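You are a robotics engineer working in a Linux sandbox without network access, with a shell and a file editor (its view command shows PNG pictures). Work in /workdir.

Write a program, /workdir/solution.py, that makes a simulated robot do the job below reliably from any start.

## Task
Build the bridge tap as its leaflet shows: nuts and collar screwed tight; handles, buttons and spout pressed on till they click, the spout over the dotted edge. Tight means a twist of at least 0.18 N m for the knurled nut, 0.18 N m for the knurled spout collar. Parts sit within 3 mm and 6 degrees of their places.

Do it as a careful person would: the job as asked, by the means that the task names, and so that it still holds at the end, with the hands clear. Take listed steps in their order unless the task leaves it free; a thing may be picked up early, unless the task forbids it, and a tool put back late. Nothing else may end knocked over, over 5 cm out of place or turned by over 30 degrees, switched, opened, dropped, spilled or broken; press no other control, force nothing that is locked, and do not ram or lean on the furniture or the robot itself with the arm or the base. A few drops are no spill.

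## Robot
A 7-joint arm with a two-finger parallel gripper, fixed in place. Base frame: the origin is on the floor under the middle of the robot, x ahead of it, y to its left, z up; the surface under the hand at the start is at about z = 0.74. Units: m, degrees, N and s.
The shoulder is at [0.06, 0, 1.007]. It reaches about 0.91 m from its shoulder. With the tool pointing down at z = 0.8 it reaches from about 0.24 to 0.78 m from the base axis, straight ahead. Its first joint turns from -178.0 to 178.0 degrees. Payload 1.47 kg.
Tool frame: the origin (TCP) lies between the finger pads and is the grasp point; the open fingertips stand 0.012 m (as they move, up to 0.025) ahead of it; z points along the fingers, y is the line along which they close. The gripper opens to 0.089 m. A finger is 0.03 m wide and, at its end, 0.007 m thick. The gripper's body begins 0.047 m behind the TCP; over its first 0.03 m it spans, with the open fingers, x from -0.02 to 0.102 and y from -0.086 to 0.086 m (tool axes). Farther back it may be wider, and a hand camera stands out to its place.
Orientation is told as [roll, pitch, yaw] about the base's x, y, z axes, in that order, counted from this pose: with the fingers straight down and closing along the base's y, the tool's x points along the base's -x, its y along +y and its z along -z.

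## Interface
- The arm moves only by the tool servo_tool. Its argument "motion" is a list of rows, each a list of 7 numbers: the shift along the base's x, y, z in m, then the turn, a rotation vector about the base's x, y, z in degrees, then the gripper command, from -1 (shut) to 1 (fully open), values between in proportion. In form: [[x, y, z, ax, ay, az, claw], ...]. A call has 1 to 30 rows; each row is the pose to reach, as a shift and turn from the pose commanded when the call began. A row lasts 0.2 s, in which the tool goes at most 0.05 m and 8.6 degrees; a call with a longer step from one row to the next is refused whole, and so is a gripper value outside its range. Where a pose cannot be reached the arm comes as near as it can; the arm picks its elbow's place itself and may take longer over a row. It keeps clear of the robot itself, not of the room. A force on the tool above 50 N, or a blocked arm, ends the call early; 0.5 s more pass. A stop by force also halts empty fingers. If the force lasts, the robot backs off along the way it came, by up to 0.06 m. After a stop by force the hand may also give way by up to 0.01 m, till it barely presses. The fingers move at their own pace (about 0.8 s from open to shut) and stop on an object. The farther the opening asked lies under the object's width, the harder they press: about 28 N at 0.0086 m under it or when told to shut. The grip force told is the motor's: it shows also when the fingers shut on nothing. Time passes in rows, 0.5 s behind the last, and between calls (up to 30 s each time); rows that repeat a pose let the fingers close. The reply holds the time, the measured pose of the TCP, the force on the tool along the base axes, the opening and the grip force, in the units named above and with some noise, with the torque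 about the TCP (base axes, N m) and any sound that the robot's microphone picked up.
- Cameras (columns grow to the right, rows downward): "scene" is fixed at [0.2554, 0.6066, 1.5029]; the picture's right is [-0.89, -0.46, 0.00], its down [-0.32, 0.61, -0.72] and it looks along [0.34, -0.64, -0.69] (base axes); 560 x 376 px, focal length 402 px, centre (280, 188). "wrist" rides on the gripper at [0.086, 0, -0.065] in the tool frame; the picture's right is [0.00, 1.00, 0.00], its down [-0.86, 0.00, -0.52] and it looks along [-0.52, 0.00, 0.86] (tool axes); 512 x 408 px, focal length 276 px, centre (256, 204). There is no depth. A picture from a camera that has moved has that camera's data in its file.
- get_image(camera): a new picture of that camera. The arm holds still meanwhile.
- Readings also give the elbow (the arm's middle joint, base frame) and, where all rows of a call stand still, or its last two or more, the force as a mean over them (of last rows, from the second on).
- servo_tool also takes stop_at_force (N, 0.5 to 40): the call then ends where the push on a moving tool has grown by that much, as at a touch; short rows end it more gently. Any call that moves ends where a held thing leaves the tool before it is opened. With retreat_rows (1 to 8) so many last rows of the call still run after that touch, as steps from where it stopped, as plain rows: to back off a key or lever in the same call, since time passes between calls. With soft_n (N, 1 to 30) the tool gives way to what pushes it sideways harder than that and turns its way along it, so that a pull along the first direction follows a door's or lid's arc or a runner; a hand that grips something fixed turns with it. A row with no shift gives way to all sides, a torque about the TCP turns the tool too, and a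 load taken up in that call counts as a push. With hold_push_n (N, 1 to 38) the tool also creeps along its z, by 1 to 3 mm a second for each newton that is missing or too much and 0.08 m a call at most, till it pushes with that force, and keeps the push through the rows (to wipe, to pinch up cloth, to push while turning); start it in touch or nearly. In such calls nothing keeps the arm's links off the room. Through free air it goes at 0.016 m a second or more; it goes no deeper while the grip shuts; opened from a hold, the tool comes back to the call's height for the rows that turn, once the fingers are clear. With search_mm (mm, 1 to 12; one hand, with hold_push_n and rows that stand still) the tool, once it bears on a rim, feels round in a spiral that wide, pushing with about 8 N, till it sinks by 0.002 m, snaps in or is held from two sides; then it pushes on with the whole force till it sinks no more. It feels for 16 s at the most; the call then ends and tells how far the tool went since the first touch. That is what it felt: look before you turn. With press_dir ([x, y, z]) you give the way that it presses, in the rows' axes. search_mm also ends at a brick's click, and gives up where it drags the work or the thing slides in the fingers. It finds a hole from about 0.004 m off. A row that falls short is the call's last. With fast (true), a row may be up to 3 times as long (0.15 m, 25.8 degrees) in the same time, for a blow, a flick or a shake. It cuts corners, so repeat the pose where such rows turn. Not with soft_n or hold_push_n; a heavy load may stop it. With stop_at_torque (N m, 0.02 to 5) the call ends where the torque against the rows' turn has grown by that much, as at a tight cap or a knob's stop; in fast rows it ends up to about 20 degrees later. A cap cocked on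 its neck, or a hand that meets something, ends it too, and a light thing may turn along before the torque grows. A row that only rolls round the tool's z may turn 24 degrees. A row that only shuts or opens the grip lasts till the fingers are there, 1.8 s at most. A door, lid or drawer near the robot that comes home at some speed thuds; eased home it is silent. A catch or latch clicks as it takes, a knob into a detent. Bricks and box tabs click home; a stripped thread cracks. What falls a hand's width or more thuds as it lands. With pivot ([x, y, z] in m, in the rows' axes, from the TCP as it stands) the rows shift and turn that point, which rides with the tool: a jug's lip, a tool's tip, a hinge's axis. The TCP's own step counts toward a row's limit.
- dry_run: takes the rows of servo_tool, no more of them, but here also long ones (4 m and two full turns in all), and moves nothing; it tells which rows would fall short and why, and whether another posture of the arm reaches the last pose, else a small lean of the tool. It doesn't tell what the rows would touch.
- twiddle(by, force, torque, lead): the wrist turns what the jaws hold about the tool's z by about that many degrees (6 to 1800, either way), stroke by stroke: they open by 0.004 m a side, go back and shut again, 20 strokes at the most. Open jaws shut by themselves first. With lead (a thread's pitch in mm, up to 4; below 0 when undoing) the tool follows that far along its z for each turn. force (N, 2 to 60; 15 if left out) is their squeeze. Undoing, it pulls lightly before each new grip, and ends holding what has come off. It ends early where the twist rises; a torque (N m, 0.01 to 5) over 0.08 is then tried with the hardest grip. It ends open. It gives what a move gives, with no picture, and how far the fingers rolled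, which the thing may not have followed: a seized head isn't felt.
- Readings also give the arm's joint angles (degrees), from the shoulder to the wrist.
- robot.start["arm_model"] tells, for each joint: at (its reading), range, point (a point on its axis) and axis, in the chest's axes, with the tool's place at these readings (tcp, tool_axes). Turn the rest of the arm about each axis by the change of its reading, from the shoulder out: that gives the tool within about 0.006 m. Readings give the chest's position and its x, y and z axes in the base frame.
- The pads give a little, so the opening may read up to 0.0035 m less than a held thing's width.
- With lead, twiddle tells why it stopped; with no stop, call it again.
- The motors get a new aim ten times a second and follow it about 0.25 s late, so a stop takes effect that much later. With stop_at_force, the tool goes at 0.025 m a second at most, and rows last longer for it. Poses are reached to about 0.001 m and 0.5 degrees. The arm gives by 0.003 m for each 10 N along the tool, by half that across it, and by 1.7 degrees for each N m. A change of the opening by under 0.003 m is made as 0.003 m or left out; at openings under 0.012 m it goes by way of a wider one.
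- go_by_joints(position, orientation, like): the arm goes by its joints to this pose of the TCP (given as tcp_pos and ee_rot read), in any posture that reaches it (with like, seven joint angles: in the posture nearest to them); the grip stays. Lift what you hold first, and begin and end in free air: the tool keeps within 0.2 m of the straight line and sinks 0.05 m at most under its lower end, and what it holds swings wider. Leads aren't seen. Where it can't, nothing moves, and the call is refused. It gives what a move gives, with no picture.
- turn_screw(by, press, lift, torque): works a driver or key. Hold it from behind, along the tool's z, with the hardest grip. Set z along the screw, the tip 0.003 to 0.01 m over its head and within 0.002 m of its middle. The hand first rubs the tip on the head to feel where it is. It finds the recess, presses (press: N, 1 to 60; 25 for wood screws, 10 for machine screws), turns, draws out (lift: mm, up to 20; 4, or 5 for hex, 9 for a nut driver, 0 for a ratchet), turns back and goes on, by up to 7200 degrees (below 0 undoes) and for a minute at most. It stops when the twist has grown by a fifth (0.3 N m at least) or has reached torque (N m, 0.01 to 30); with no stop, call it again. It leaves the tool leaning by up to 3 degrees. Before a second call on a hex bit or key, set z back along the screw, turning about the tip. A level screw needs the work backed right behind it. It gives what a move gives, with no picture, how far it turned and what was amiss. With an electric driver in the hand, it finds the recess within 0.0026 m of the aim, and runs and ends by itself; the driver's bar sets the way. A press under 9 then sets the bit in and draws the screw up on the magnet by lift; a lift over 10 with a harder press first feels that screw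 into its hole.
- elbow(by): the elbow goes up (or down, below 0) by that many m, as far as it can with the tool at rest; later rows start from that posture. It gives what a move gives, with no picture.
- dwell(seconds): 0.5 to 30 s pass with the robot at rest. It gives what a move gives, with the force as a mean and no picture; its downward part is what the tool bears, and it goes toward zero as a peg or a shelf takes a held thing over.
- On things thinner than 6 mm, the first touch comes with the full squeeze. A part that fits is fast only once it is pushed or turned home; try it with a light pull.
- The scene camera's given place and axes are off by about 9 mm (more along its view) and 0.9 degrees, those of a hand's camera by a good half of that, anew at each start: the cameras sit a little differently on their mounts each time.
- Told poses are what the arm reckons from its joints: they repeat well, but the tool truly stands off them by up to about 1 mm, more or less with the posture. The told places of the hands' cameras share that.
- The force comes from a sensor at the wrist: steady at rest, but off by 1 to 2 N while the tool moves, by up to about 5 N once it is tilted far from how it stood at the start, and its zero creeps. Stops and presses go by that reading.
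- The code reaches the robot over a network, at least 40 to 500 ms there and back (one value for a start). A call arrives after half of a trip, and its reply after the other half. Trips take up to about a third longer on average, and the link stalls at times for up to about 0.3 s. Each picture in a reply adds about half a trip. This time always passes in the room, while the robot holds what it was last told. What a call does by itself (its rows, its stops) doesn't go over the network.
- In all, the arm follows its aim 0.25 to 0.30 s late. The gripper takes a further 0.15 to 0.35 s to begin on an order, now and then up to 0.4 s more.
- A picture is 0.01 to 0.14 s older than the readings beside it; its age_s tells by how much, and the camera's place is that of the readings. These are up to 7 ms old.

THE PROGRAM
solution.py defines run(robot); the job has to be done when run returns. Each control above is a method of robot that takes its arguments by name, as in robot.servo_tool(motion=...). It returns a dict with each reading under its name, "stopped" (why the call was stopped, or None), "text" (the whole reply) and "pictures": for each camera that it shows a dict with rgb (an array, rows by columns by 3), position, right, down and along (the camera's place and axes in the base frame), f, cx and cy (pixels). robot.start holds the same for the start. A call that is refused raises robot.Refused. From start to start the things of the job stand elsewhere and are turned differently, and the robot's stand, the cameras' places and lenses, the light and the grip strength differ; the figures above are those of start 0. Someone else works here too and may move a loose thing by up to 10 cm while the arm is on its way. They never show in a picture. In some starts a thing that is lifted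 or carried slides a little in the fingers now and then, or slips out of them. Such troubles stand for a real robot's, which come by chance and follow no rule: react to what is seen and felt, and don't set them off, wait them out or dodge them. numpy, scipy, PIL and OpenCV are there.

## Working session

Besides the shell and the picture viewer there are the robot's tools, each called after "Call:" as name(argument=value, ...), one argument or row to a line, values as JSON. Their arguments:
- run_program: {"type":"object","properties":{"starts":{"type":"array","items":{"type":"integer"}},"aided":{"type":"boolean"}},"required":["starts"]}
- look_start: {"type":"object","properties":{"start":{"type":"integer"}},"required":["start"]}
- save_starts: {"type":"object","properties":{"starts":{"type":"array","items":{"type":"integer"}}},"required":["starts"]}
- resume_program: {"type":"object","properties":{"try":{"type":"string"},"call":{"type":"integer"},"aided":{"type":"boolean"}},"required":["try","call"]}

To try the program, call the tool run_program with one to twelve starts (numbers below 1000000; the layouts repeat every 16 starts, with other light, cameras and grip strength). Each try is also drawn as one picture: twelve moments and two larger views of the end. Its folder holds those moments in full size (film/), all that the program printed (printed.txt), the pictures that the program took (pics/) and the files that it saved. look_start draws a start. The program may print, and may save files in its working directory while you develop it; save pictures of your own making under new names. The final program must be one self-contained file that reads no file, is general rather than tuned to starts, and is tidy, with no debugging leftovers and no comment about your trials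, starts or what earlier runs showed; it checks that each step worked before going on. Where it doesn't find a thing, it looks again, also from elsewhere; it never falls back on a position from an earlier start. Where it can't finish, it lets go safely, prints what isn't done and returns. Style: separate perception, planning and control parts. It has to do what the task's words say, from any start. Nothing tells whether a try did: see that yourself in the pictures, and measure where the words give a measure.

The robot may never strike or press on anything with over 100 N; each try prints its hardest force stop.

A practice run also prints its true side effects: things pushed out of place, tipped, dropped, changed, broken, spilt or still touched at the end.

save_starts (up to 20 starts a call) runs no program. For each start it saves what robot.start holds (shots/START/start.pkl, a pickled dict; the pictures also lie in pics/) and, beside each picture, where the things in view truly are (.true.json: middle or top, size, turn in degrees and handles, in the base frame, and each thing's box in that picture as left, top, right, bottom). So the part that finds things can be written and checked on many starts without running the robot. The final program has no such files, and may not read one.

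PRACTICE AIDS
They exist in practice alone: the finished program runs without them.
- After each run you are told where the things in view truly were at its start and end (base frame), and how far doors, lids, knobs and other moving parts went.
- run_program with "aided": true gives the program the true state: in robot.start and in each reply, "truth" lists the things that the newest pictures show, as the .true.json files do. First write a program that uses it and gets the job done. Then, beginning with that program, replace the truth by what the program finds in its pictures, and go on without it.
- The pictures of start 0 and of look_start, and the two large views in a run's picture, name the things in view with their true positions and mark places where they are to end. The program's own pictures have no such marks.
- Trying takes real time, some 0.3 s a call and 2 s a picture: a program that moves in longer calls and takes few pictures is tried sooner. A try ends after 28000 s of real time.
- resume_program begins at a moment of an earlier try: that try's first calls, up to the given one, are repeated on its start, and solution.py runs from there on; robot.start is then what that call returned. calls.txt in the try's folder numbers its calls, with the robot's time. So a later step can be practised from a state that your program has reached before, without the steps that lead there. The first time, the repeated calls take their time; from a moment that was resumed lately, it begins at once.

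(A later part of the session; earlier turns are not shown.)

```bash
cd /workdir; cat src/36_search.py src/38_scene.py
```

```text
def evidence(shape, poses, view, blur):
    """How well the picture bears out the shape at each of the poses, in millimetres of matching edge."""
    local = (inverse(view.pose) @ poses).astype(np.float32)
    middles = apply(local, shape.middle[None])[:, 0]
    toward_camera = -(middles[:, None] @ local[:, :3, :3])[:, 0]
    table, index = shape.outlines, (toward_camera @ shape.DIRECTIONS.T).argmax(1)
    points = apply(local, table.points[index])
    tangents = table.tangents[index] @ np.swapaxes(local[:, :3, :3], 1, 2)
    du, dv = (tangents[..., i] - tangents[..., 2] * points[..., i] / points[..., 2] for i in (0, 1))
    level = np.abs(BLURS - blur * view.focal / np.median(middles[:, 2])).argmin()
    found = sample(view.edges[level], view.pixels(points))
    edges = ((found[..., 0] * (dv * dv - du * du) - 2 * found[..., 1] * du * dv) / (du * du + dv * dv + 1e-6)).mean(1)
    height, width = view.free.shape
    u, v = np.moveaxis(view.pixels(apply(local, table.face_points[index])).round().astype(int), -1, 0)
    inside = (u >= 0) & (u < width) & (v >= 0) & (v < height)
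    finishes = table.finishes[index]
    mirrors_ground = (table.reflections[index] @ poses[:, 2, :3, None])[..., 0] < 0
    finishes = np.where((finishes == CHROME) & mirrors_ground, MIRRORED_WOOD, finishes)
    faces = (view.finishes[finishes, v.clip(0, height - 1), u.clip(0, width - 1)] * inside).mean(1)
    return (edges - 0.15) * table.length[index] / MM + 0.1 * faces * table.area[index] / MM ** 2


def gap_under(kind, poses, ground):
    """How far the kind floats over the ground at each pose; negative where it would sink in."""
    return distance_to(ground, apply(poses, kind.shape.hull), 0.03).min(1)


def resting(kind, poses, ground):
    """The poses set down on each level of the ground, as far as the kind can lie there."""
    lowest = apply(poses, kind.shape.hull)[..., 2].min(1)
    poses = np.concatenate([shift(z=solid.pose[2, 3] + solid.half[2] - lowest) @ poses for solid in ground
                            if solid.distance(position(poses) * [1, 1, 0] + solid.pose[2, 3] * Z).min() < 0.02])
    return poses[np.abs(gap_under(kind, poses, ground)) < 0.004]


def climb(merit, poses, pivot, stages, freedom=np.ones(6)):
    """Improves the best of the poses by random trials about a pivot in their own frame; returns the very best.

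    merit(poses, blur) scores poses. Each stage gives the blur, how many poses go on, and the trials' spread.
    """
    random = np.random.default_rng(0)
    for blur, count, shift_spread, turn_spread in stages:
        poses = poses[np.argsort(-merit(poses, blur))[:count]]
        for _ in range(2):
            steps = random.normal(size=(len(poses), max(14, 96 // count), 6)) * freedom
            steps *= [shift_spread] * 3 + [turn_spread] * 3
            steps[:, 0] = 0
            trials = nudged(poses[:, None] @ shift_by(pivot), steps) @ shift_by(-pivot)
            scores = merit(trials.reshape(-1, 4, 4), blur).reshape(len(poses), -1)
            poses = trials[np.arange(len(poses)), scores.argmax(1)]
    best = scores.max(1).argmax()
    return poses[best], scores[best].max()


STAGES = [(0.002, 14, 0.0015, 8), (0.0012, 6, 0.001, 5), (0.0006, 3, 0.0005, 3), (0.0003, 1, 0.0003, 2)]


def settle_in(kind, views, seeds, ground, stages):
    """The pose, climbed to from the seeds, in which the kind rests on the ground and best explains the pictures."""
    def merit(poses, blur):
        unrest = np.maximum(np.abs(gap_under(kind, poses, ground)) - 0.0015, 0) / MM
        return np.mean([evidence(kind.shape, poses, view, blur) for view in views], 0) - 4 * unrest

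    seeds = resting(kind, seeds @ shift_by(-kind.shape.middle), ground)
    batches = np.array_split(seeds, len(seeds) // 20000 + 1)
    seeds = np.concatenate([batch[np.argsort(-merit(batch, stages[0][0]))[:100]] for batch in batches])
    return climb(merit, seeds, kind.shape.middle, stages)


def recognise_spout(views, spot, ground, reach):
    """Like recognise, for the spout lying on either side."""
    offsets = np.arange(-reach, reach + MM, 0.014)
    x, y, yaw, side = grid(spot[0] + offsets, spot[1] + offsets, np.arange(0, 360, 10), (90, -90))
    stages = [(0.006, 40, 0.005, 5), (0.004, 14, 0.003, 4), (0.002, 6, 0.002, 2), (0.001, 2, 0.001, 1)]
    return settle_in(SPOUT, views, shift(x, y, spot[2]) @ turn(Z, yaw) @ turn(X, side), ground, stages)


def recognise(kind, views, spot, ground):
    """The pose near the spot in which the kind best explains the pictures, and the evidence for it.

    Close to the spot it is tried in all attitudes; farther off only standing, inverted and lying.
    """
    plain = np.concatenate([[Z, -Z], turn(Z, np.arange(0, 360, 24))[:, :3, 0]])
    spins = turn(Z, np.arange(0, kind.period, 22.5) if kind.period else [0])
    seeds = []
    for axes, reach in ((sphere_directions(70), 0.008), (plain[:2], 0.028), (plain[2:], 0.02)):
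        axes = axes[axes[:, 2] > -0.01] if kind.two_faced else axes
        attitudes = (turn_onto(Z, axes)[:, None] @ spins).reshape(-1, 4, 4)
        x, y = grid(*[np.arange(-reach, reach + MM, 0.004)] * 2)
        places = shift(x + spot[0], y + spot[1], spot[2])[np.hypot(x, y) < reach + MM]
        seeds.append((places[:, None] @ attitudes).reshape(-1, 4, 4))
    return settle_in(kind, views, np.concatenate(seeds), ground, STAGES)


def part_matches(kind, views, pose, reach, solids=()):
    matches = []
    for view in views:
        outline = kind.shape.outline(position(inverse(pose) @ view.pose))
        matches.append(match_edges(view, outline.points, outline.tangents, pose, reach, solids))
    return matches


def fit_part(kind, views, pose, spreads, reaches=(2, 1.5, 1.5), solids=()):
    """The pose refined on the pictures' edges, free by the spreads, and the share of the kind's edges found."""
    middle = shift_by(kind.shape.middle)

    def pose_of(values):
        return nudged(pose @ middle, values) @ inverse(middle)

    values, share = fit_edges(lambda trial, reach: part_matches(kind, views, trial, reach, solids),
                              pose_of, spreads, reaches)
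    return pose_of(values), share


def share_in_place(kind, views, pose, solids=()):
    """The share of the kind's edges that the pictures show where that pose puts them."""
    return fit_part(kind, views, pose, [0.0003] * 3 + [0.5] * 3, (1.5, 1.5), solids)[1]


def uprightness(part, views, solids):
    """By how much more of its edges are found with a two-faced part taken as it is than taken upside down."""
    spreads = [0.001, 0.001, 0.0003, 0.5, 0.5, 0.001]
    upright, flipped = (fit_part(part.kind, views, pose, spreads, solids=solids)[1]
                        for pose in (part.pose, part.pose @ part.kind.flip))
    return upright - flipped


def find_on_socket(kind, views, home, rise, solids):
    """Where a part sits between its home and `rise` above that; and its evidence times its share of edges found."""
    def merit(poses, blur):
        return np.mean([evidence(kind.shape, poses, view, blur) for view in views], 0)

    height, yaw = grid(np.arange(0, rise, 0.002), np.arange(0, kind.period or 1, 7.5))
    tilts = np.concatenate([[np.eye(4)], turn_by(14 * turn(Z, np.arange(0, 360, 60))[:, :3, 0])])
    seeds = ((home @ shift(z=height) @ turn(Z, yaw))[:, None] @ tilts).reshape(-1, 4, 4)
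    near, far = (fit_part(kind, views, start, [0.001] * 3 + [2] * 3, solids=solids)
                 for start in (home, climb(merit, seeds, kind.shape.middle, STAGES[1:])[0]))
    pose, share = far if far[1] > near[1] + 0.1 else near
    return pose, merit(pose[None], 0.0005)[0] * share


def slipped(pose, opening, slips):
    """The pose, in the tool frame, of a held part once it has slid down its axis and swung between the pads."""
    slide, swing = np.moveaxis(slips, -1, 0)
    pads = shift(z=tip_reach(opening) - 0.006)
    return pads @ turn(Y, swing) @ inverse(pads) @ pose @ shift(z=-slide)


def fit_slip(held, view, start):
    """The slide and swing near the start that best lay a held part over the picture, and the share of edges found."""
    values, share = fit_edges(lambda pose, reach: part_matches(held.kind, [view], pose, reach),
                              lambda values: view.tool @ slipped(held.pose, view.opening, start + values),
                              (0.002, 3), (3, 2, 1.5, 1.5))
    return start + values, share


def find_slip(held, view, before):
    """The slide and swing of a held part; a big change from those before must explain the picture better."""
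    starts = before + np.stack(grid(np.arange(-3, 16) * MM, np.arange(-24, 25, 3)), -1)
    scores = evidence(held.kind.shape, view.tool @ slipped(held.pose, view.opening, starts), view, 0.0005)
    near = fit_slip(held, view, before)
    far = max((fit_slip(held, view, start) for start in starts[np.argsort(-scores)[:3]]), key=lambda fit: fit[1])
    return far[0] if far[1] > near[1] + 0.1 else near[0]

def fit_plate(shape, views, pose, reaches, spreads, solids):
    """The pose of a flat rectangle refined on its rim, and the share of the rim that was found."""
    rim = shape.creases.any(1)
    values, share = fit_edges(
        lambda trial, reach: [match_edges(view, shape.points[rim], shape.creases[rim], trial, reach, solids) for view in views],
        lambda values: nudged(pose, values), spreads, reaches)
    return nudged(pose, values), share


def find_leaflet(views, board, solids):
    """Looks behind the board for a leaning sheet that is paper inside and wood in front; gives its foot's pose."""
    x, y, yaw = grid(np.arange(0.13, 0.3, 0.01), np.arange(-0.24, 0.241, 0.012), np.arange(-12, 13, 3))
    feet = board @ shift(x, y, -BOARD_THICKNESS) @ turn(Z, yaw)
    inside = apply(LEAFLET_LEAN, np.stack(grid(np.linspace(-0.135, 0.135, 5), np.linspace(-0.197, 0.197, 7), 0), -1))
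    outside = apply(LEAFLET_LEAN, np.stack(np.c_[grid(np.linspace(-0.135, 0.135, 7), (-0.223, 0.223), 0),
                                                grid(-0.163, np.linspace(-0.197, 0.197, 9), 0)], -1))
    score = 0
    for view in views:
        paper = blurred(view.finishes[CHROME] - 0.2 * view.free, 2) * view.uncovered(solids)
        score += sample(paper, view.project(apply(feet, inside))).sum(1) - sample(paper, view.project(apply(feet, outside))).sum(1)
    return feet[score.argmax()]


def level_map(views, images, cells, solids):
    """The images laid onto the cells and averaged, nearer views counting more; and how well each cell is seen."""
    total, seen = 0, 0
    for view, image in zip(views, images):
        values, weights = np.moveaxis(sample(np.dstack([image, view.free * view.uncovered(solids)]), view.project(cells)), -1, 0)
        weights = weights * (0.3 / norm(cells - position(view.pose))) ** 2
        total, seen = total + weights * values, seen + weights
    return total / np.maximum(seen, 1e-6), seen


def find_cloths(views, board, solids):
    """Boxes around the big blue patches beside the board."""
    size = 0.01
    x, y = np.meshgrid(np.arange(-0.6, 0.6, size), np.arange(-0.8, 0.8, size), indexing="ij")
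    local = np.stack([x, y, 0 * x], -1)
    blue, seen = level_map(views, [view.finishes[BLUE] for view in views], apply(board, local), solids)
    labels, count = ndimage.label(ndimage.binary_opening((blue > 0.3) & (seen > 0), np.ones((4, 4))))
    patches = [local[labels == label] / MM for label in range(1, count + 1)]
    return [box(*np.transpose([patch.min(0) - 12, patch.max(0) + [12, 12, 90]])).moved(board) for patch in patches]


@dataclass(eq=False)
class Part:
    kind: Kind
    pose: np.ndarray
    evidence: float = np.inf                          # 0 for a doubtful find, infinite for a part put there
    views: list = field(default_factory=list)         # from close by

    @property
    def solids(self):
        return moved(self.kind.solids, self.pose)

    @property
    def middle(self):
        return apply(self.pose, self.kind.shape.middle[None])[0]

    @property
    def stands(self):
        return tilt_of(self.pose) < 1


class Scene:
    """What is known of the workplace."""

    LEAST_EVIDENCE = 30
    LEAST_SHARE = 0.27       # of a part's edges that must be found in place

    def __init__(self):
        self.body = None
        self.board = None
        self.surroundings = []
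        self.loose = []
        self.mounted = []            # parts whose poses are given in the body's frame
        self.unknown_below = NOMINAL_BOARD_HEIGHT + 0.27

    def ground(self):
        """The table, the board and the body's slab."""
        if self.board is None:
            return []
        return [box((-1500, 1500), (-1500, 1500), (-100, -BOARD_THICKNESS / MM)).moved(self.board),
                box((-125, 125), (-370, 370), (-40, 0)).moved(self.board), BODY_SOLIDS[0].moved(self.body)]

    def tap(self):
        """The body with what is mounted on it."""
        return moved(BODY_SOLIDS + [solid for part in self.mounted for solid in part.solids], self.body)

    def fixtures(self):
        spouts = [solid for part in self.loose if part.kind is SPOUT for solid in part.solids]
        return self.tap() + moved(STAND_SOLIDS, self.board) + self.surroundings + spouts

    def standing(self, without=None):
        """Everything that stands on the ground, but for one loose part."""
        if self.board is None:
            return []
        return (self.tap() + moved(STAND_SOLIDS, self.board) + self.surroundings
                + [solid for part in self.loose if part is not without for solid in part.solids])

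    def solids(self, without=None):
        return self.ground()[:2] + self.standing(without)

    def forget(self, part):
        self.loose = [other for other in self.loose if other is not part]

    def map_fixtures(self, views):
        """Finds the board, the spout on its stand, the leaflet and any cloth."""
        solids = moved(BODY_SOLIDS + STAND_SOLIDS + moved(SPOUT.solids, SPOUT_ON_STAND), self.body)
        self.board, _ = fit_plate(BOARD_TOP, views, self.body, (10, 6, 3, 2), [0.01, 0.01, 1e-4, 0.01, 0.01, 2], solids)
        sheet, _ = fit_plate(LEAFLET_SHEET, views, find_leaflet(views, self.board, solids) @ LEAFLET_LEAN,
                             (10, 7, 5, 3, 2), [0.01, 0.01, 0.003, 0.5, 0.5, 2], solids)
        leaflet = moved(LEAFLET_SOLIDS, sheet @ inverse(LEAFLET_LEAN))
        self.surroundings = leaflet + find_cloths(views, self.board, solids + leaflet)
        self.loose = [Part(SPOUT, self.board @ SPOUT_ON_STAND)]

    def map_parts(self, views, hiding=(), least_seen=0.2):
        """Forgets the small parts whose places the pictures show bare, and takes in those that are new."""
        size = 0.003
        x, y = np.meshgrid(np.arange(-0.34, 0.34, size), np.arange(-0.56, 0.56, size), indexing="ij")
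        cells = apply(self.board, np.stack([x, y, 0 * x + 0.005], -1))
        fixtures = self.fixtures() + list(hiding)
        foreign, seen = level_map(views, [view.foreign for view in views], cells, fixtures)
        seen = seen > least_seen
        foreign = blurred(foreign * seen, 0.006 / size)
        for part in self.loose:
            near = norm((cells - part.middle)[..., :2]) < 0.014
            if part.kind is not SPOUT and near.any() and seen[near].all() and foreign[near].max() < 0.15:
                self.forget(part)
        peaks = (foreign == ndimage.maximum_filter(foreign, 7)) & (foreign > 0.36)
        for spot in cells[peaks][np.argsort(-foreign[peaks])]:
            showing = sorted((view for view in views if view.shows(spot[None], fixtures)[0]),
                             key=lambda view: norm(position(view.pose) - spot))
            for _ in range(2):
                part = showing and not self._explains(spot, showing) and self.identify(showing[:3], spot)
                if not part:
                    break
                self.loose.append(part)

    def _explains(self, spot, views):
        """Whether one of the cameras sees a known part in front of the spot."""
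        rays = np.array([spot + np.arange(-0.02, 0.06, 0.004)[:, None] * unit(position(view.pose) - spot) for view in views])
        return distance_to([solid for part in self.loose for solid in part.solids], rays).min() < 0.005

    def identify(self, views, spot, kinds=SMALL_KINDS):
        """The part near the spot that best explains what the known parts leave unexplained; or None.

        From close by, enough of its edges must be found in place. From afar, a doubtful part is returned as well.
        """
        known = [solid for part in self.loose if part.kind is not SPOUT and norm(part.middle - spot) < 0.1
                 for solid in part.solids]
        views, standing = [view.without(known) for view in views], self.standing()
        is_far, found = norm(position(views[0].pose) - spot) > 0.3, {}
        for _ in range(2):
            parts = [Part(kind, *recognise(kind, views, spot, self.ground())) for kind in kinds]
            for part in sorted(parts, key=lambda part: -part.evidence)[:3]:
                sunk = -distance_to(standing, apply(part.pose, part.kind.skin)).min()
                if part.evidence > self.LEAST_EVIDENCE and sunk < 0.012 and distance_to(standing, part.middle) > 0.003:
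                    found[part] = fit_part(part.kind, views, part.pose, [0.001] * 3 + [4] * 3, solids=standing)[1]
            best = max(found, key=lambda part: part.evidence * found[part], default=None)
            if best is None or found[best] > self.LEAST_SHARE:
                return best
            spot = best.middle
        return replace(best, evidence=0.0) if is_far else None

    def refine(self, part, views):
        """Fits a loose part's pose closely; one that is nearly upright is taken to stand on the ground."""
        kind, solids = part.kind, self.standing(part)
        if kind is SPOUT:
            spreads = [0.003, 0.003, 1e-4, 0.001, 0.001, 2] if part.stands else [0.003] * 3 + [2] * 3
            part.pose, _ = fit_part(kind, views, part.pose, spreads, (8, 5, 3, 2, 1.5), solids)
            return
        if not part.stands:
            part.pose, _ = fit_part(kind, views, part.pose, [0.001] * 3 + [4] * 3, solids=solids)
        levels = np.array([solid.pose[2, 3] + solid.half[2] for solid in self.ground()])
        level = levels[np.abs(levels - part.pose[2, 3]).argmin()]
        if tilt_of(part.pose) < 10 and abs(level - part.pose[2, 3]) < 0.004:
            upright = placed_at(turn(Z, yaw_of(part.pose)), part.middle * [1, 1, 0] + level * Z)
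            spreads = [0.002, 0.002, 1e-4, 0.001, 0.001, 4 if kind.period else 0.001]
            part.pose, _ = fit_part(kind, views, upright, spreads, (3, 2, 1.5), solids)
```

```bash
cd /workdir; cat src/50_kinematics.py src/55_paths.py src/58_grasps.py
```

```text
# ======================================================================================
# Planning
# ======================================================================================

class Kinematics:
    """The arm's geometry as the robot tells it. Postures are solved with the elbow up."""

    ELBOW_UP = np.array([0.0, 35, 0, 80, 0, 65, 0])
    LEAST_BEND = 32      # of the elbow joint, which keeps the arm from stretching fully
    STIFFNESS = np.array([1500, 1500, 1000, 1000, 1000, 800, 800])      # of the joints, N m per radian

    def __init__(self, start):
        model = start["arm_model"]
        chest = shift_by(start["chest position"])
        tool = shift_by(model["tcp"])
        tool[:3, :3] = Rotation.from_matrix(np.transpose(model["tool_axes"])).as_matrix()
        self.tool = chest @ tool
        self.rest = np.array(model["at"], float)
        self.limits = np.array(model["range"], float) + [4, -4]
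        self.axes = unit(model["axis"])
        self.points = apply(chest, np.array(model["point"], float))
        self.shoulder = self.points[1]

    def forward(self, joints):
        """Tool poses, and a point on each joint's axis and its direction, for rows of joint angles."""
        chain = np.tile(np.eye(4), (len(joints), 1, 1))
        points, axes = [], []
        for point, axis, angles in zip(self.points, self.axes, (joints - self.rest).T):
            points.append(chain[:, :3, :3] @ point + position(chain))
            axes.append(chain[:, :3, :3] @ axis)
            link = turn(axis, angles)
            link[:, :3, 3] = point - link[:, :3, :3] @ point
            chain = chain @ link
        return chain @ self.tool, np.stack(points, 1), np.stack(axes, 1)

    def jacobian(self, joints):
        """Tool poses, and the tool's shift and turn for each radian of each joint."""
        poses, points, axes = self.forward(joints)
        columns = np.concatenate([np.cross(axes, position(poses)[:, None] - points), axes], -1)
        return poses, np.swapaxes(columns, 1, 2)

    def give(self, joints, force):
        """The step by which the tool's aim must lead its pose for it to exert that force."""
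        (pose,), (jacobian,) = self.jacobian(joints[None])
        step = jacobian @ (jacobian[:3].T @ force / self.STIFFNESS)
        shifted = step[:3] + 0.00015 * (force + axis_of(pose) * (axis_of(pose) @ force))
        return np.r_[shifted, np.degrees(step[3:])] / 0.84

    def guess(self, poses):
        """Rough joint angles: the arm swung toward each pose, and the hand rolled to suit it."""
        joints = np.tile(self.ELBOW_UP, (len(poses), 1))
        left = inverse(self.forward(joints[:1])[0])
        offsets = position(poses) - self.shoulder
        joints[:, 0] = np.degrees(np.arctan2(offsets[:, 1], offsets[:, 0]))
        left = left @ turn(Z, -joints[:, 0]) @ poses
        joints[:, 6] = np.degrees(np.arctan2(left[:, 1, 0] - left[:, 0, 1], left[:, 0, 0] + left[:, 1, 1]))
        return joints

    def solve(self, poses):
        """Joint angles for the poses, and which of the poses can be reached."""
        joints = self.guess(poses)
        weights = np.array([1, 1, 1, 0.3, 0.3, 0.3])
        for _ in range(16):
            reached, jacobian = self.jacobian(joints)
            errors = step_between(reached, poses) * weights
            errors[:, 3:] = np.radians(errors[:, 3:])
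            jacobian = jacobian * weights[:, None]
            jacobian[:, :, 2] = 0
            transposed = np.swapaxes(jacobian, 1, 2)
            change = np.degrees(transposed @ np.linalg.solve(jacobian @ transposed + 2e-4 * np.eye(6),
                                                             errors[..., None]))[..., 0]
            joints += change * np.minimum(1, 25 / (np.abs(change).max(1, keepdims=True) + 1e-9))
            joints[:, 3] = np.maximum(joints[:, 3], self.LEAST_BEND)
        joints[:, 6] = wrapped(joints[:, 6])
        within = ((joints > self.limits[:, 0]) & (joints < self.limits[:, 1])).all(1)
        return joints, within & (norm(errors) < 0.0005)

    def link_spheres(self, joints):
        """Centres and radii of spheres that cover the upper arm, the forearm and the wrist."""
        _, points, axes = self.forward(joints)
        shoulder, upper, elbow, wrist, flange = (points[:, i] for i in (1, 2, 3, 5, 6))
        centres = [shoulder + (upper - shoulder) * share for share in (0.35, 0.5, 0.65, 0.8, 1.0)]
        centres += [elbow] + [wrist - axes[:, 4] * back for back in np.arange(0, 0.33, 0.04)] + [flange]
        return np.stack(centres, 1), np.array([0.058] * 6 + [0.052] * 10)

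    def may_reach(self, poses):
        """A quick test that weeds out most poses that are too far away."""
        flange = position(poses) - 0.247 * axis_of(poses) - self.shoulder
        along = (flange * axis_of(poses)).sum(-1)
        across = np.sqrt(np.maximum(norm(flange) ** 2 - along ** 2, 0))
        return np.hypot(across - 0.076, along) < 0.65


class Pathfinder:
    """Finds postures, viewpoints and paths that keep the arm and the hand clear of the scene."""

    MARGIN = 0.018

    def __init__(self, kinematics, scene):
        self.kinematics = kinematics
        self.scene = scene

    def clearance(self, joints, poses, points, solids):
        """How far the arm's links and the given tool points stay from the solids, for each pose."""
        centres, radii = self.kinematics.link_spheres(joints)
        links = (distance_to(solids, centres, 0.1) - radii).min(1)
        tool = apply(poses, points)
        above_unknown = tool[..., 2].min(1) - self.scene.unknown_below
        return np.minimum.reduce([links, distance_to(solids, tool, 0.03).min(1), above_unknown])

    def usable(self, poses, points, solids, margin):
        """Which poses can be reached with that much room around the given tool points."""
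        good = self.kinematics.may_reach(poses)
        if good.any():
            joints, reached = self.kinematics.solve(poses[good])
            if reached.any():
                reached[reached] = self.clearance(joints[reached], poses[good][reached], points, solids) > margin
            good[good] = reached
        return good

    def viewpoint(self, target, distance, points, joints, earlier=(), slant=30, subject=None):
        """A tool pose that shows the target from about that distance and slant, unlike earlier sight lines."""
        yaw, pitch, bearing, stretch = grid(np.arange(0, 360, 15), (-30, -15, 0, 15, 30, 45, 60),
                                            (6, 18, 32), (1, 1.2, 1.5, 1.9, 2.4))
        poses = turn(Z, yaw) @ turn(Y, pitch) @ DOWN
        sights = axis_of(poses @ turn(Y, -bearing))
        cameras = target - sights * (distance * stretch)[:, None]
        poses = placed_at(poses, cameras - poses[:, :3, :3] @ CAMERA_PLACE)
        cost = (np.abs(angle_between(sights, -Z) - slant) / 15 + np.abs(pitch) / 40 + np.abs(bearing - 28) / 60
                + 3 * (stretch - 1) + np.abs(self.kinematics.guess(poses)[:, 6] - joints[6]) / 200)
        for sight in earlier:
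            cost += 4 * np.maximum(0, 1 - angle_between(sights, sight) / 42)
        rays = target - sights[:, None] * np.arange(0.03, distance, 0.006)[:, None]
        cost += 400 * np.maximum(0, 0.014 - distance_to(self.scene.solids(subject), rays).min(1))
        solids = self.scene.solids()
        for batch in by_cost(cost, self.kinematics.may_reach(poses)):
            good = self.usable(poses[batch], points, solids, self.MARGIN)
            if good.any():
                return poses[batch[good][0]]
        return None

    def route(self, joints, goal, points, solids):
        """Joint angles to pass through on the way to the goal pose, with as wide a margin as can be had; or None."""
        routes = (self._route(joints, goal, points, solids, self.MARGIN * share) for share in (1, 0.55, 0.25))
        return next((route for route in routes if route is not None), None)

    def _route(self, joints, goal, points, solids, margin):
        start = self.kinematics.forward(joints[None])[0][0]
        poses = np.concatenate([[start, goal], self._refuges(start), self._refuges(goal)])
        nodes, good = self.kinematics.solve(poses)
        if not good[1]:
            return None
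        nodes[0] = joints
        room = self.clearance(nodes, poses, points, solids)
        good = good & (room > margin / 2)
        good[:2] = True
        nodes, poses, room = nodes[good], poses[good], np.minimum(room[good], margin)
        lengths = (norm(position(poses)[:, None] - position(poses)) + 0.06
                   + norm((nodes[:, None] - nodes)[..., 3:]) / 1500)
        checked = set()
        while True:
            total, before = dijkstra(lengths, indices=0, return_predecessors=True)
            if np.isinf(total[1]):
                return None
            chain = [1]
            while chain[0] != 0:
                chain.insert(0, before[chain[0]])
            edges = [edge for edge in zip(chain, chain[1:]) if edge not in checked]
            if not edges:
                return nodes[chain]
            for a, b in edges:
                checked.add((a, b))
                if not self._is_free(nodes[a], nodes[b], room[a], room[b], margin, points, solids):
                    lengths[a, b] = lengths[b, a] = np.inf
                    break

    def _refuges(self, pose):
        """Poses behind, above and robot-ward of a pose, through which a path may lead."""
        inward = unit((self.kinematics.shoulder - position(pose)) * [1, 1, 0])
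        upright = placed_at(turn_onto(axis_of(pose), -Z) @ pose, position(pose))
        rise, pull = grid((0.03, 0.06, 0.1, 0.15, 0.21, 0.28, 0.34), (0, 0.4, 0.9))
        lifts = shift_by(rise[:, None] * (Z + pull[:, None] * inward))
        backs = pose @ shift(z=-np.array([0.02, 0.05, 0.1, 0.16]))
        return np.concatenate([backs, lifts @ pose] + [lifts[9:] @ upright] * bool(tilt_of(pose) < 170))

    def _is_free(self, a, b, room_a, room_b, margin, points, solids):
        """Whether a straight move of the joints keeps the margin, which may taper toward tight ends."""
        levers = np.array([0.8, 0.8, 0.5, 0.55, 0.3, 0.3, 0.11])
        count = int(norm(np.radians(b - a) * levers) / 0.012) + 3
        joints = np.linspace(a, b, count)
        poses = self.kinematics.forward(joints)[0]
        gone = np.r_[0, np.cumsum(norm(np.diff(position(poses), axis=0)))]
        needed = np.minimum(room_a + 0.15 * gone, room_b + 0.15 * (gone[-1] - gone))
        needed = np.minimum(needed, margin) - 0.0015
        for first in range(0, count, 12):
            part = slice(first, first + 12)
            if (self.clearance(joints[part], poses[part], points, solids) < needed[part]).any():
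                return False
        return True


def by_cost(cost, allowed=True, size=32):
    """Batches of indices, the cheapest first."""
    order = np.argsort(cost)
    order = order[np.broadcast_to(allowed, cost.shape)[order]]
    return [order[first:first + size] for first in range(0, len(order), size)]


@dataclass
class Grasp:
    pose: np.ndarray      # of the tool, in the part's frame
    width: float          # of the part between the pads
    opening: float        # of the fingers as they come and go


def pad_holds(band, leans):
    """Ways to hold a band with the pads closing along its y: tool poses in the part's frame, and their costs."""
    heights = np.linspace(band.low + 2, band.high - 2, min(int((band.high - band.low) / 8 + 1.5) | 1, 7))
    lean, height, across, depth = grid(leans, heights, (-11, -5.5, 0, 5.5, 11), (2, 3.5, 6, 8, 14))
    poses = (shift(band.offset * MM, 0, height * MM) @ turn(Y, lean) @ DOWN
             @ shift(across * MM, 0, depth * MM - tip_reach(band.width)))
    return poses, 5 / depth + (across / 12) ** 2 + np.abs(height - heights.mean()) / (band.high - band.low) + 2 / band.radius


def lowest_hand_point(poses, width):
    """The height of the hand's lowest corner at each tool pose."""
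    corners = np.concatenate([solid.corners() for solid in finger_solids(width) + PALM_SOLIDS])
    corners = corners[ConvexHull(corners).vertices]
    return (poses[..., 2, :3] @ corners.T).min(-1) + poses[..., 2, 3]


def hand_fits(kind, grasp):
    """Whether the hand can come up to the part and shut with only its pads touching."""
    points = apply(inverse(grasp.pose), kind.skin)
    on_the_way = points + np.array([0, 0.01, 0.022, 0.036])[:, None, None] * Z
    return (distance_to(finger_solids(grasp.width), points).min() > -0.0008
            and distance_to(finger_solids(grasp.opening) + PALM_SOLIDS, on_the_way).min() > 0.002)


class GraspPlanner:
    """Chooses how to take a part and where to put it down."""

    STANDOFF = 0.05
    SLACK = 0.012        # how far the fingers may slide down the spout as they press it home
    YAWS = np.arange(0, 360, 15)

    def __init__(self, paths, gaps=(0.014, 0.008), margin=0.002, link_margin=0.006):
        self.paths = paths
        self.scene = paths.scene
        self.gaps = gaps          # by how much the fingers open wider than a part, as far as there is room
        self.margin = margin      # between the hand and other things
        self.link_margin = link_margin      # the same for the spheres around the arm, which are on the large side

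    def room(self, tools, width, opening, without=None, lift=STANDOFF):
        """The room around the hand as it comes along its z, shuts and lifts; negative where that can't be done."""
        standing, ground = self.scene.standing(without), self.scene.ground()[:2]
        points = np.concatenate([hand_points(width), hand_points(opening)])
        room = np.where(self.paths.kinematics.may_reach(tools), 0.02, -1)
        backs = [tools @ shift(z=-back) for back in (0, self.STANDOFF, 0.022)]
        for poses in backs + [shift(z=lift) @ tools, shift(z=lift / 2) @ tools]:
            left = np.flatnonzero(room > 0)
            if len(left):
                joints, reached = self.paths.kinematics.solve(poses[left])
                centres, radii = self.paths.kinematics.link_spheres(joints)
                hand = apply(poses[left], points)
                room[left] = np.minimum.reduce([
                    room[left], np.where(reached, 1, -1),
                    (distance_to(ground + standing, centres, 0.1) - radii).min(1) - self.link_margin,
                    distance_to(standing, hand, 0.025).min(1) - self.margin,
                    np.where(distance_to(ground, hand, 0.005).min(1) > 0.0012, 1, -1)])
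        return room

    def upright(self, part, tips, joints):
        """A grasp along a standing part's axis, with the fingertips that high above its foot; or None."""
        width = part.kind.bands[0].width
        yaws = np.arange(0, 360, part.kind.period or 15)
        grasps = turn(Z, yaws) @ shift(z=tips + tip_reach(width)) @ DOWN
        tools = part.pose @ grasps
        for gap in self.gaps:
            room = self.room(tools, width, width + gap, part)
            if room.max() > 0:
                cost = self._awkwardness(tools, part.middle, joints, part) - np.minimum(room, 0.01) / 0.004
                return Grasp(grasps[np.where(room > 0, cost, np.inf).argmin()], width, width + gap)
        return None

    def _awkwardness(self, tools, target, joints, subject=None):
        """A cost for the wrist's roll, and for things between the camera at its standoff and the target."""
        roll = wrapped(self.paths.kinematics.guess(tools)[:, 6])
        cameras = apply(tools, CAMERA_PLACE[None] - self.STANDOFF * Z)
        rays = target + (cameras - target) * np.linspace(0.2, 1, 20)[:, None]
        hidden = distance_to(self.scene.standing(subject), rays).min(1) < 0.012
        return np.abs(roll - joints[6]) / 180 + (roll / 140) ** 4 + 2 * hidden

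    def mounting_pose(self, kind, grasp, place, lift, joints):
        """The pose, among those that equal the place, in which the held part is best brought to the tap; or None."""
        places = place @ turn(Z, np.arange(0, 360, kind.period or 15))
        tools = places @ grasp.pose
        room = self.room(shift(z=0.006) @ tools, grasp.width, grasp.opening, lift=lift)
        cost = self._awkwardness(tools, position(place) + 0.03 * Z, joints) - room / 0.005
        return places[np.where(room > 0, cost, np.inf).argmin()] if room.max() > 0 else None

    def _seems_free(self, tools, width, without):
        """A quick test of reach and of a few of the hand's points."""
        opening = width + self.gaps[-1]
        tips = np.concatenate([solid.corners() for solid in finger_solids(opening)[::5]])
        free = (self.paths.kinematics.may_reach(tools)
                & (lowest_hand_point(tools, width) > self.scene.board[2, 3] - BOARD_THICKNESS))
        for points in (tips, hand_points(opening)[::-40], hand_points(opening)[::9]):
            if free.any():
                free[free] = distance_to(self.scene.solids(without), apply(tools[free], points), 0.005).min(1) > self.margin - 0.0008
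        return free

    def _likely_holds(self, part, leans, bands=None):
        """The pad holds, from all sides, that seem free: their spins, unspun poses, widths and costs."""
        found = []
        level_spin = 0 if part.kind.period else np.degrees(np.arctan2(part.pose[2, 1], part.pose[2, 0]))
        for band in bands or part.kind.bands:
            poses, costs = pad_holds(band, leans)
            spins, index = grid(np.add(band.spins, level_spin), np.arange(len(poses)))
            tools = (part.pose @ turn(Z, np.add(band.spins, level_spin))[:, None] @ poses).reshape(-1, 4, 4)
            free = self._seems_free(tools, band.width, part)
            index = index[free]
            found.append((spins[free], poses[index], np.full(len(index), band.width), costs[index] + lean_of(tools[free]) / 50))
        return [np.concatenate(column) for column in zip(*found)]

    def _workable(self, part, poses, widths, costs):
        """Yields the index and the Grasp of the holds that work where the part lies, roughly the cheapest first."""
        costs = costs + np.random.default_rng(0).uniform(0, 0.5, len(costs))
        for batch in by_cost(costs, np.isfinite(costs), 32)[:150]:
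            batch = batch[self.paths.usable(part.pose @ poses[batch], np.zeros((1, 3)), self.scene.solids(part),
                                            self.link_margin - 0.002)]
            for width, gap in product(np.unique(widths[batch]), self.gaps):
                some = [i for i in batch[widths[batch] == width] if hand_fits(part.kind, Grasp(poses[i], width, width + gap))]
                if some:
                    room = self.room(part.pose @ poses[some], width, width + gap, part)
                    yield from ((i, Grasp(poses[i], width, width + gap)) for i in np.array(some)[room > 0])

    def slanted(self, part, place):
        """A grasp for the spout that serves both where it lies and at its place; or None.

        The pads close in the plane of its arch, so that its weight can't swing it, and the camera sees its foot.
        """
        spins, poses, widths, costs = self._likely_holds(part, np.arange(-90, 91, 15))
        poses = turn(Z, spins) @ poses
        costs += np.abs(wrapped(spins - 90, 180)) / 10
        costs += np.maximum(40 - angle_between(position(poses @ shift_by(CAMERA_PLACE)), Z), 0) / 5
        lifted = shift(z=2 * self.STANDOFF) @ place
        costs[~(self.paths.kinematics.may_reach(lifted @ poses) & self._seems_free(place @ poses, widths.max(), part))] = np.inf
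        for _, grasp in self._workable(part, poses, widths, costs):
            if self._may_press(part, place, grasp, self.SLACK):
                return grasp
        return None

    def _may_press(self, spout, place, grasp, slack):
        tools = shift(z=np.array([0, -slack])) @ place @ grasp.pose
        return self.room(tools, grasp.width, grasp.opening, spout, 2 * self.STANDOFF).min() > 0.001

    def above_bead(self, spout):
        """A grasp low on the spout, from where the pads can bear on its bead; or None."""
        spins, poses, widths, costs = self._likely_holds(spout, np.arange(-90, 91, 7.5), [ABOVE_BEAD])
        poses, over_bead = turn(Z, spins) @ poses, lowest_hand_point(poses, ABOVE_BEAD.width) - ABOVE_BEAD.low * MM
        good = (over_bead > 0) & (over_bead < 0.005)
        good[good] = (self._seems_free(shift(z=-0.006) @ spout.pose @ poses[good], ABOVE_BEAD.width, spout)
                      & (distance_to(SPOUT.solids, apply(poses[good], hand_points(FULL_OPENING)[::-7])).min(1) > 0.003))
        holds = self._workable(spout, poses, widths, np.where(good, costs, np.inf))
        return next((grasp for _, grasp in holds if self._may_press(spout, spout.pose, grasp, 0.006)), None)

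    def restanding(self, part):
        """A grasp and a pose on free ground that bring the part nearer to standing within reach; or None.

        A part that is too far over is first laid on its side, and so is the spout, which can't stand.
        A small part may be let go a little askew or aloft.
        """
        spins, poses, widths, costs = self._likely_holds(part, np.arange(-180, 180, 7.5))
        tilts, askew = np.arange(0, tilt_of(part.pose) + 45, 90), np.array([0, 8, 16, -8, -16])
        if part.kind is SPOUT:
            tilts, askew = [90], np.zeros(1)
            costs[spins % 180 != 90] = np.inf
        for tilt in tilts:
            attitudes = turn(Y, np.r_[tilt + askew, -tilt - askew])
            hull = apply(turn(Z, 90), part.kind.shape.hull)
            attitudes = shift(z=-apply(attitudes, hull)[..., 2].min(1)) @ attitudes
            tools = attitudes[:, None] @ poses
            aloft = np.zeros(tools.shape[:2])
            for width in np.unique(widths):
                aloft[:, widths == width] = np.maximum(0.002 - lowest_hand_point(tools[:, widths == width], width), 0)
            extra = np.abs(np.tile(askew, 2))[:, None] / 8 + aloft / 0.002 + lean_of(tools) / 50
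            extra[aloft > 0.005] = np.inf
            best = extra.argmin(0)
            for i, grasp in islice(self._workable(part, turn(Z, spins) @ poses, widths, costs + extra.min(0)), 12):
                attitude = shift(z=aloft[best[i], i]) @ attitudes[best[i]] @ turn(Z, -spins[i])
                place = self.free_place(part.kind, attitude, grasp, part)
                if place is not None:
                    return grasp, place
        return None

    def dragging(self, part):
        """A tool pose with the shut fingertips on top of a part, and a shift that draws it nearer; or None."""
        inward = unit((self.paths.kinematics.shoulder - part.middle) * [1, 1, 0])
        points = apply(part.pose, part.kind.shape.points)
        top = points[points[:, 2] > points[:, 2].max() - MM]
        touch = top[np.argsort(-top @ inward)[:len(top) // 5]].mean(0)
        yaw, lean, roll = grid((-15, 0, 15), np.arange(0, 70, 5), (0, 90, 180, 270))
        tools = turn_onto(X, inward) @ turn(Z, yaw) @ turn(Y, lean) @ DOWN @ turn(Z, roll)
        tips = apply(tools, np.concatenate([solid.corners() for solid in finger_solids(0)[::5]]))
        lowest = tips[..., 2:] < tips[..., 2:].min(1, keepdims=True) + MM
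        tools = placed_at(tools, touch - (tips * lowest).sum(1) / lowest.sum(1))
        for way in 0.06 * turn(Z, (0, 25, -25, 50, -50))[:, :3, :3] @ inward:
            track = shift_by(np.linspace(0 * way, way, 6))
            if distance_to(self.scene.standing(part), apply(track @ part.pose, part.kind.skin)).min() > 0.004:
                room = np.minimum(self.room(tools, 0, 0, part), self.room(track[-1] @ tools, 0, 0, part))
                if room.max() > 0:
                    return tools[room.argmax()], way
        return None

    def free_place(self, kind, attitude, grasp, without=None):
        """Where on level, open ground and well within reach a held part can be put down in that attitude; or None."""
        size, shoulder = 0.01, self.paths.kinematics.shoulder
        x, y = np.meshgrid(np.arange(-0.34, 0.341, size), np.arange(-0.6, 0.601, size), indexing="ij")
        outside = np.maximum(np.abs(x) - 0.125, np.abs(y) - 0.37)
        cells = apply(self.scene.board, np.stack([x, y, -BOARD_THICKNESS * (outside > 0)], -1))
        space = np.minimum(distance_to(self.scene.standing(without), cells + 0.015 * Z, 0.07), 3 * np.abs(outside))
        away = norm((cells - shoulder)[..., :2])
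        rows, columns = np.nonzero((space > 0.03) & (away > 0.33) & (away < 0.66))
        rows, columns = rows[::3], columns[::3]
        attitudes = turn(Z, self.YAWS) @ shift_by(-apply(attitude, kind.shape.middle[None])[0] * [1, 1, 0]) @ attitude
        footprints = apply(turn(Z, -yaw_of(self.scene.board)) @ attitudes, kind.skin[::4])[..., :2] / size
        spaces = ndimage.map_coordinates(space, [rows[:, None, None] + footprints[..., 0],
                                                 columns[:, None, None] + footprints[..., 1]], order=1).min(-1)
        spots = cells[rows, columns]
        costs = np.abs(away[rows, columns] - 0.52) / 0.1 - spaces.max(1) / 0.012 + np.abs(outside[rows, columns]) / 0.15
        costs[spaces.max(1) < 0.022] = np.inf
        for _ in range(6):
            if np.isinf(costs).all():
                break
            best = costs.argmin()
            costs[norm(spots - spots[best]) < 0.06] = np.inf
            places = shift_by(spots[best]) @ attitudes[spaces[best] > 0.7 * spaces[best].max()]
            tools = places @ grasp.pose
            room = self.room(tools, grasp.width, grasp.opening, without)
            if room.max() > 0.004:
                outward = axis_of(tools) @ unit((spots[best] - shoulder) * [1, 1, 0])
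                cost = self._awkwardness(tools, spots[best], np.zeros(7), without) - room / 0.005 - 2 * outward
                return places[np.where(room > 0.004, cost, np.inf).argmin()]
        return None
```

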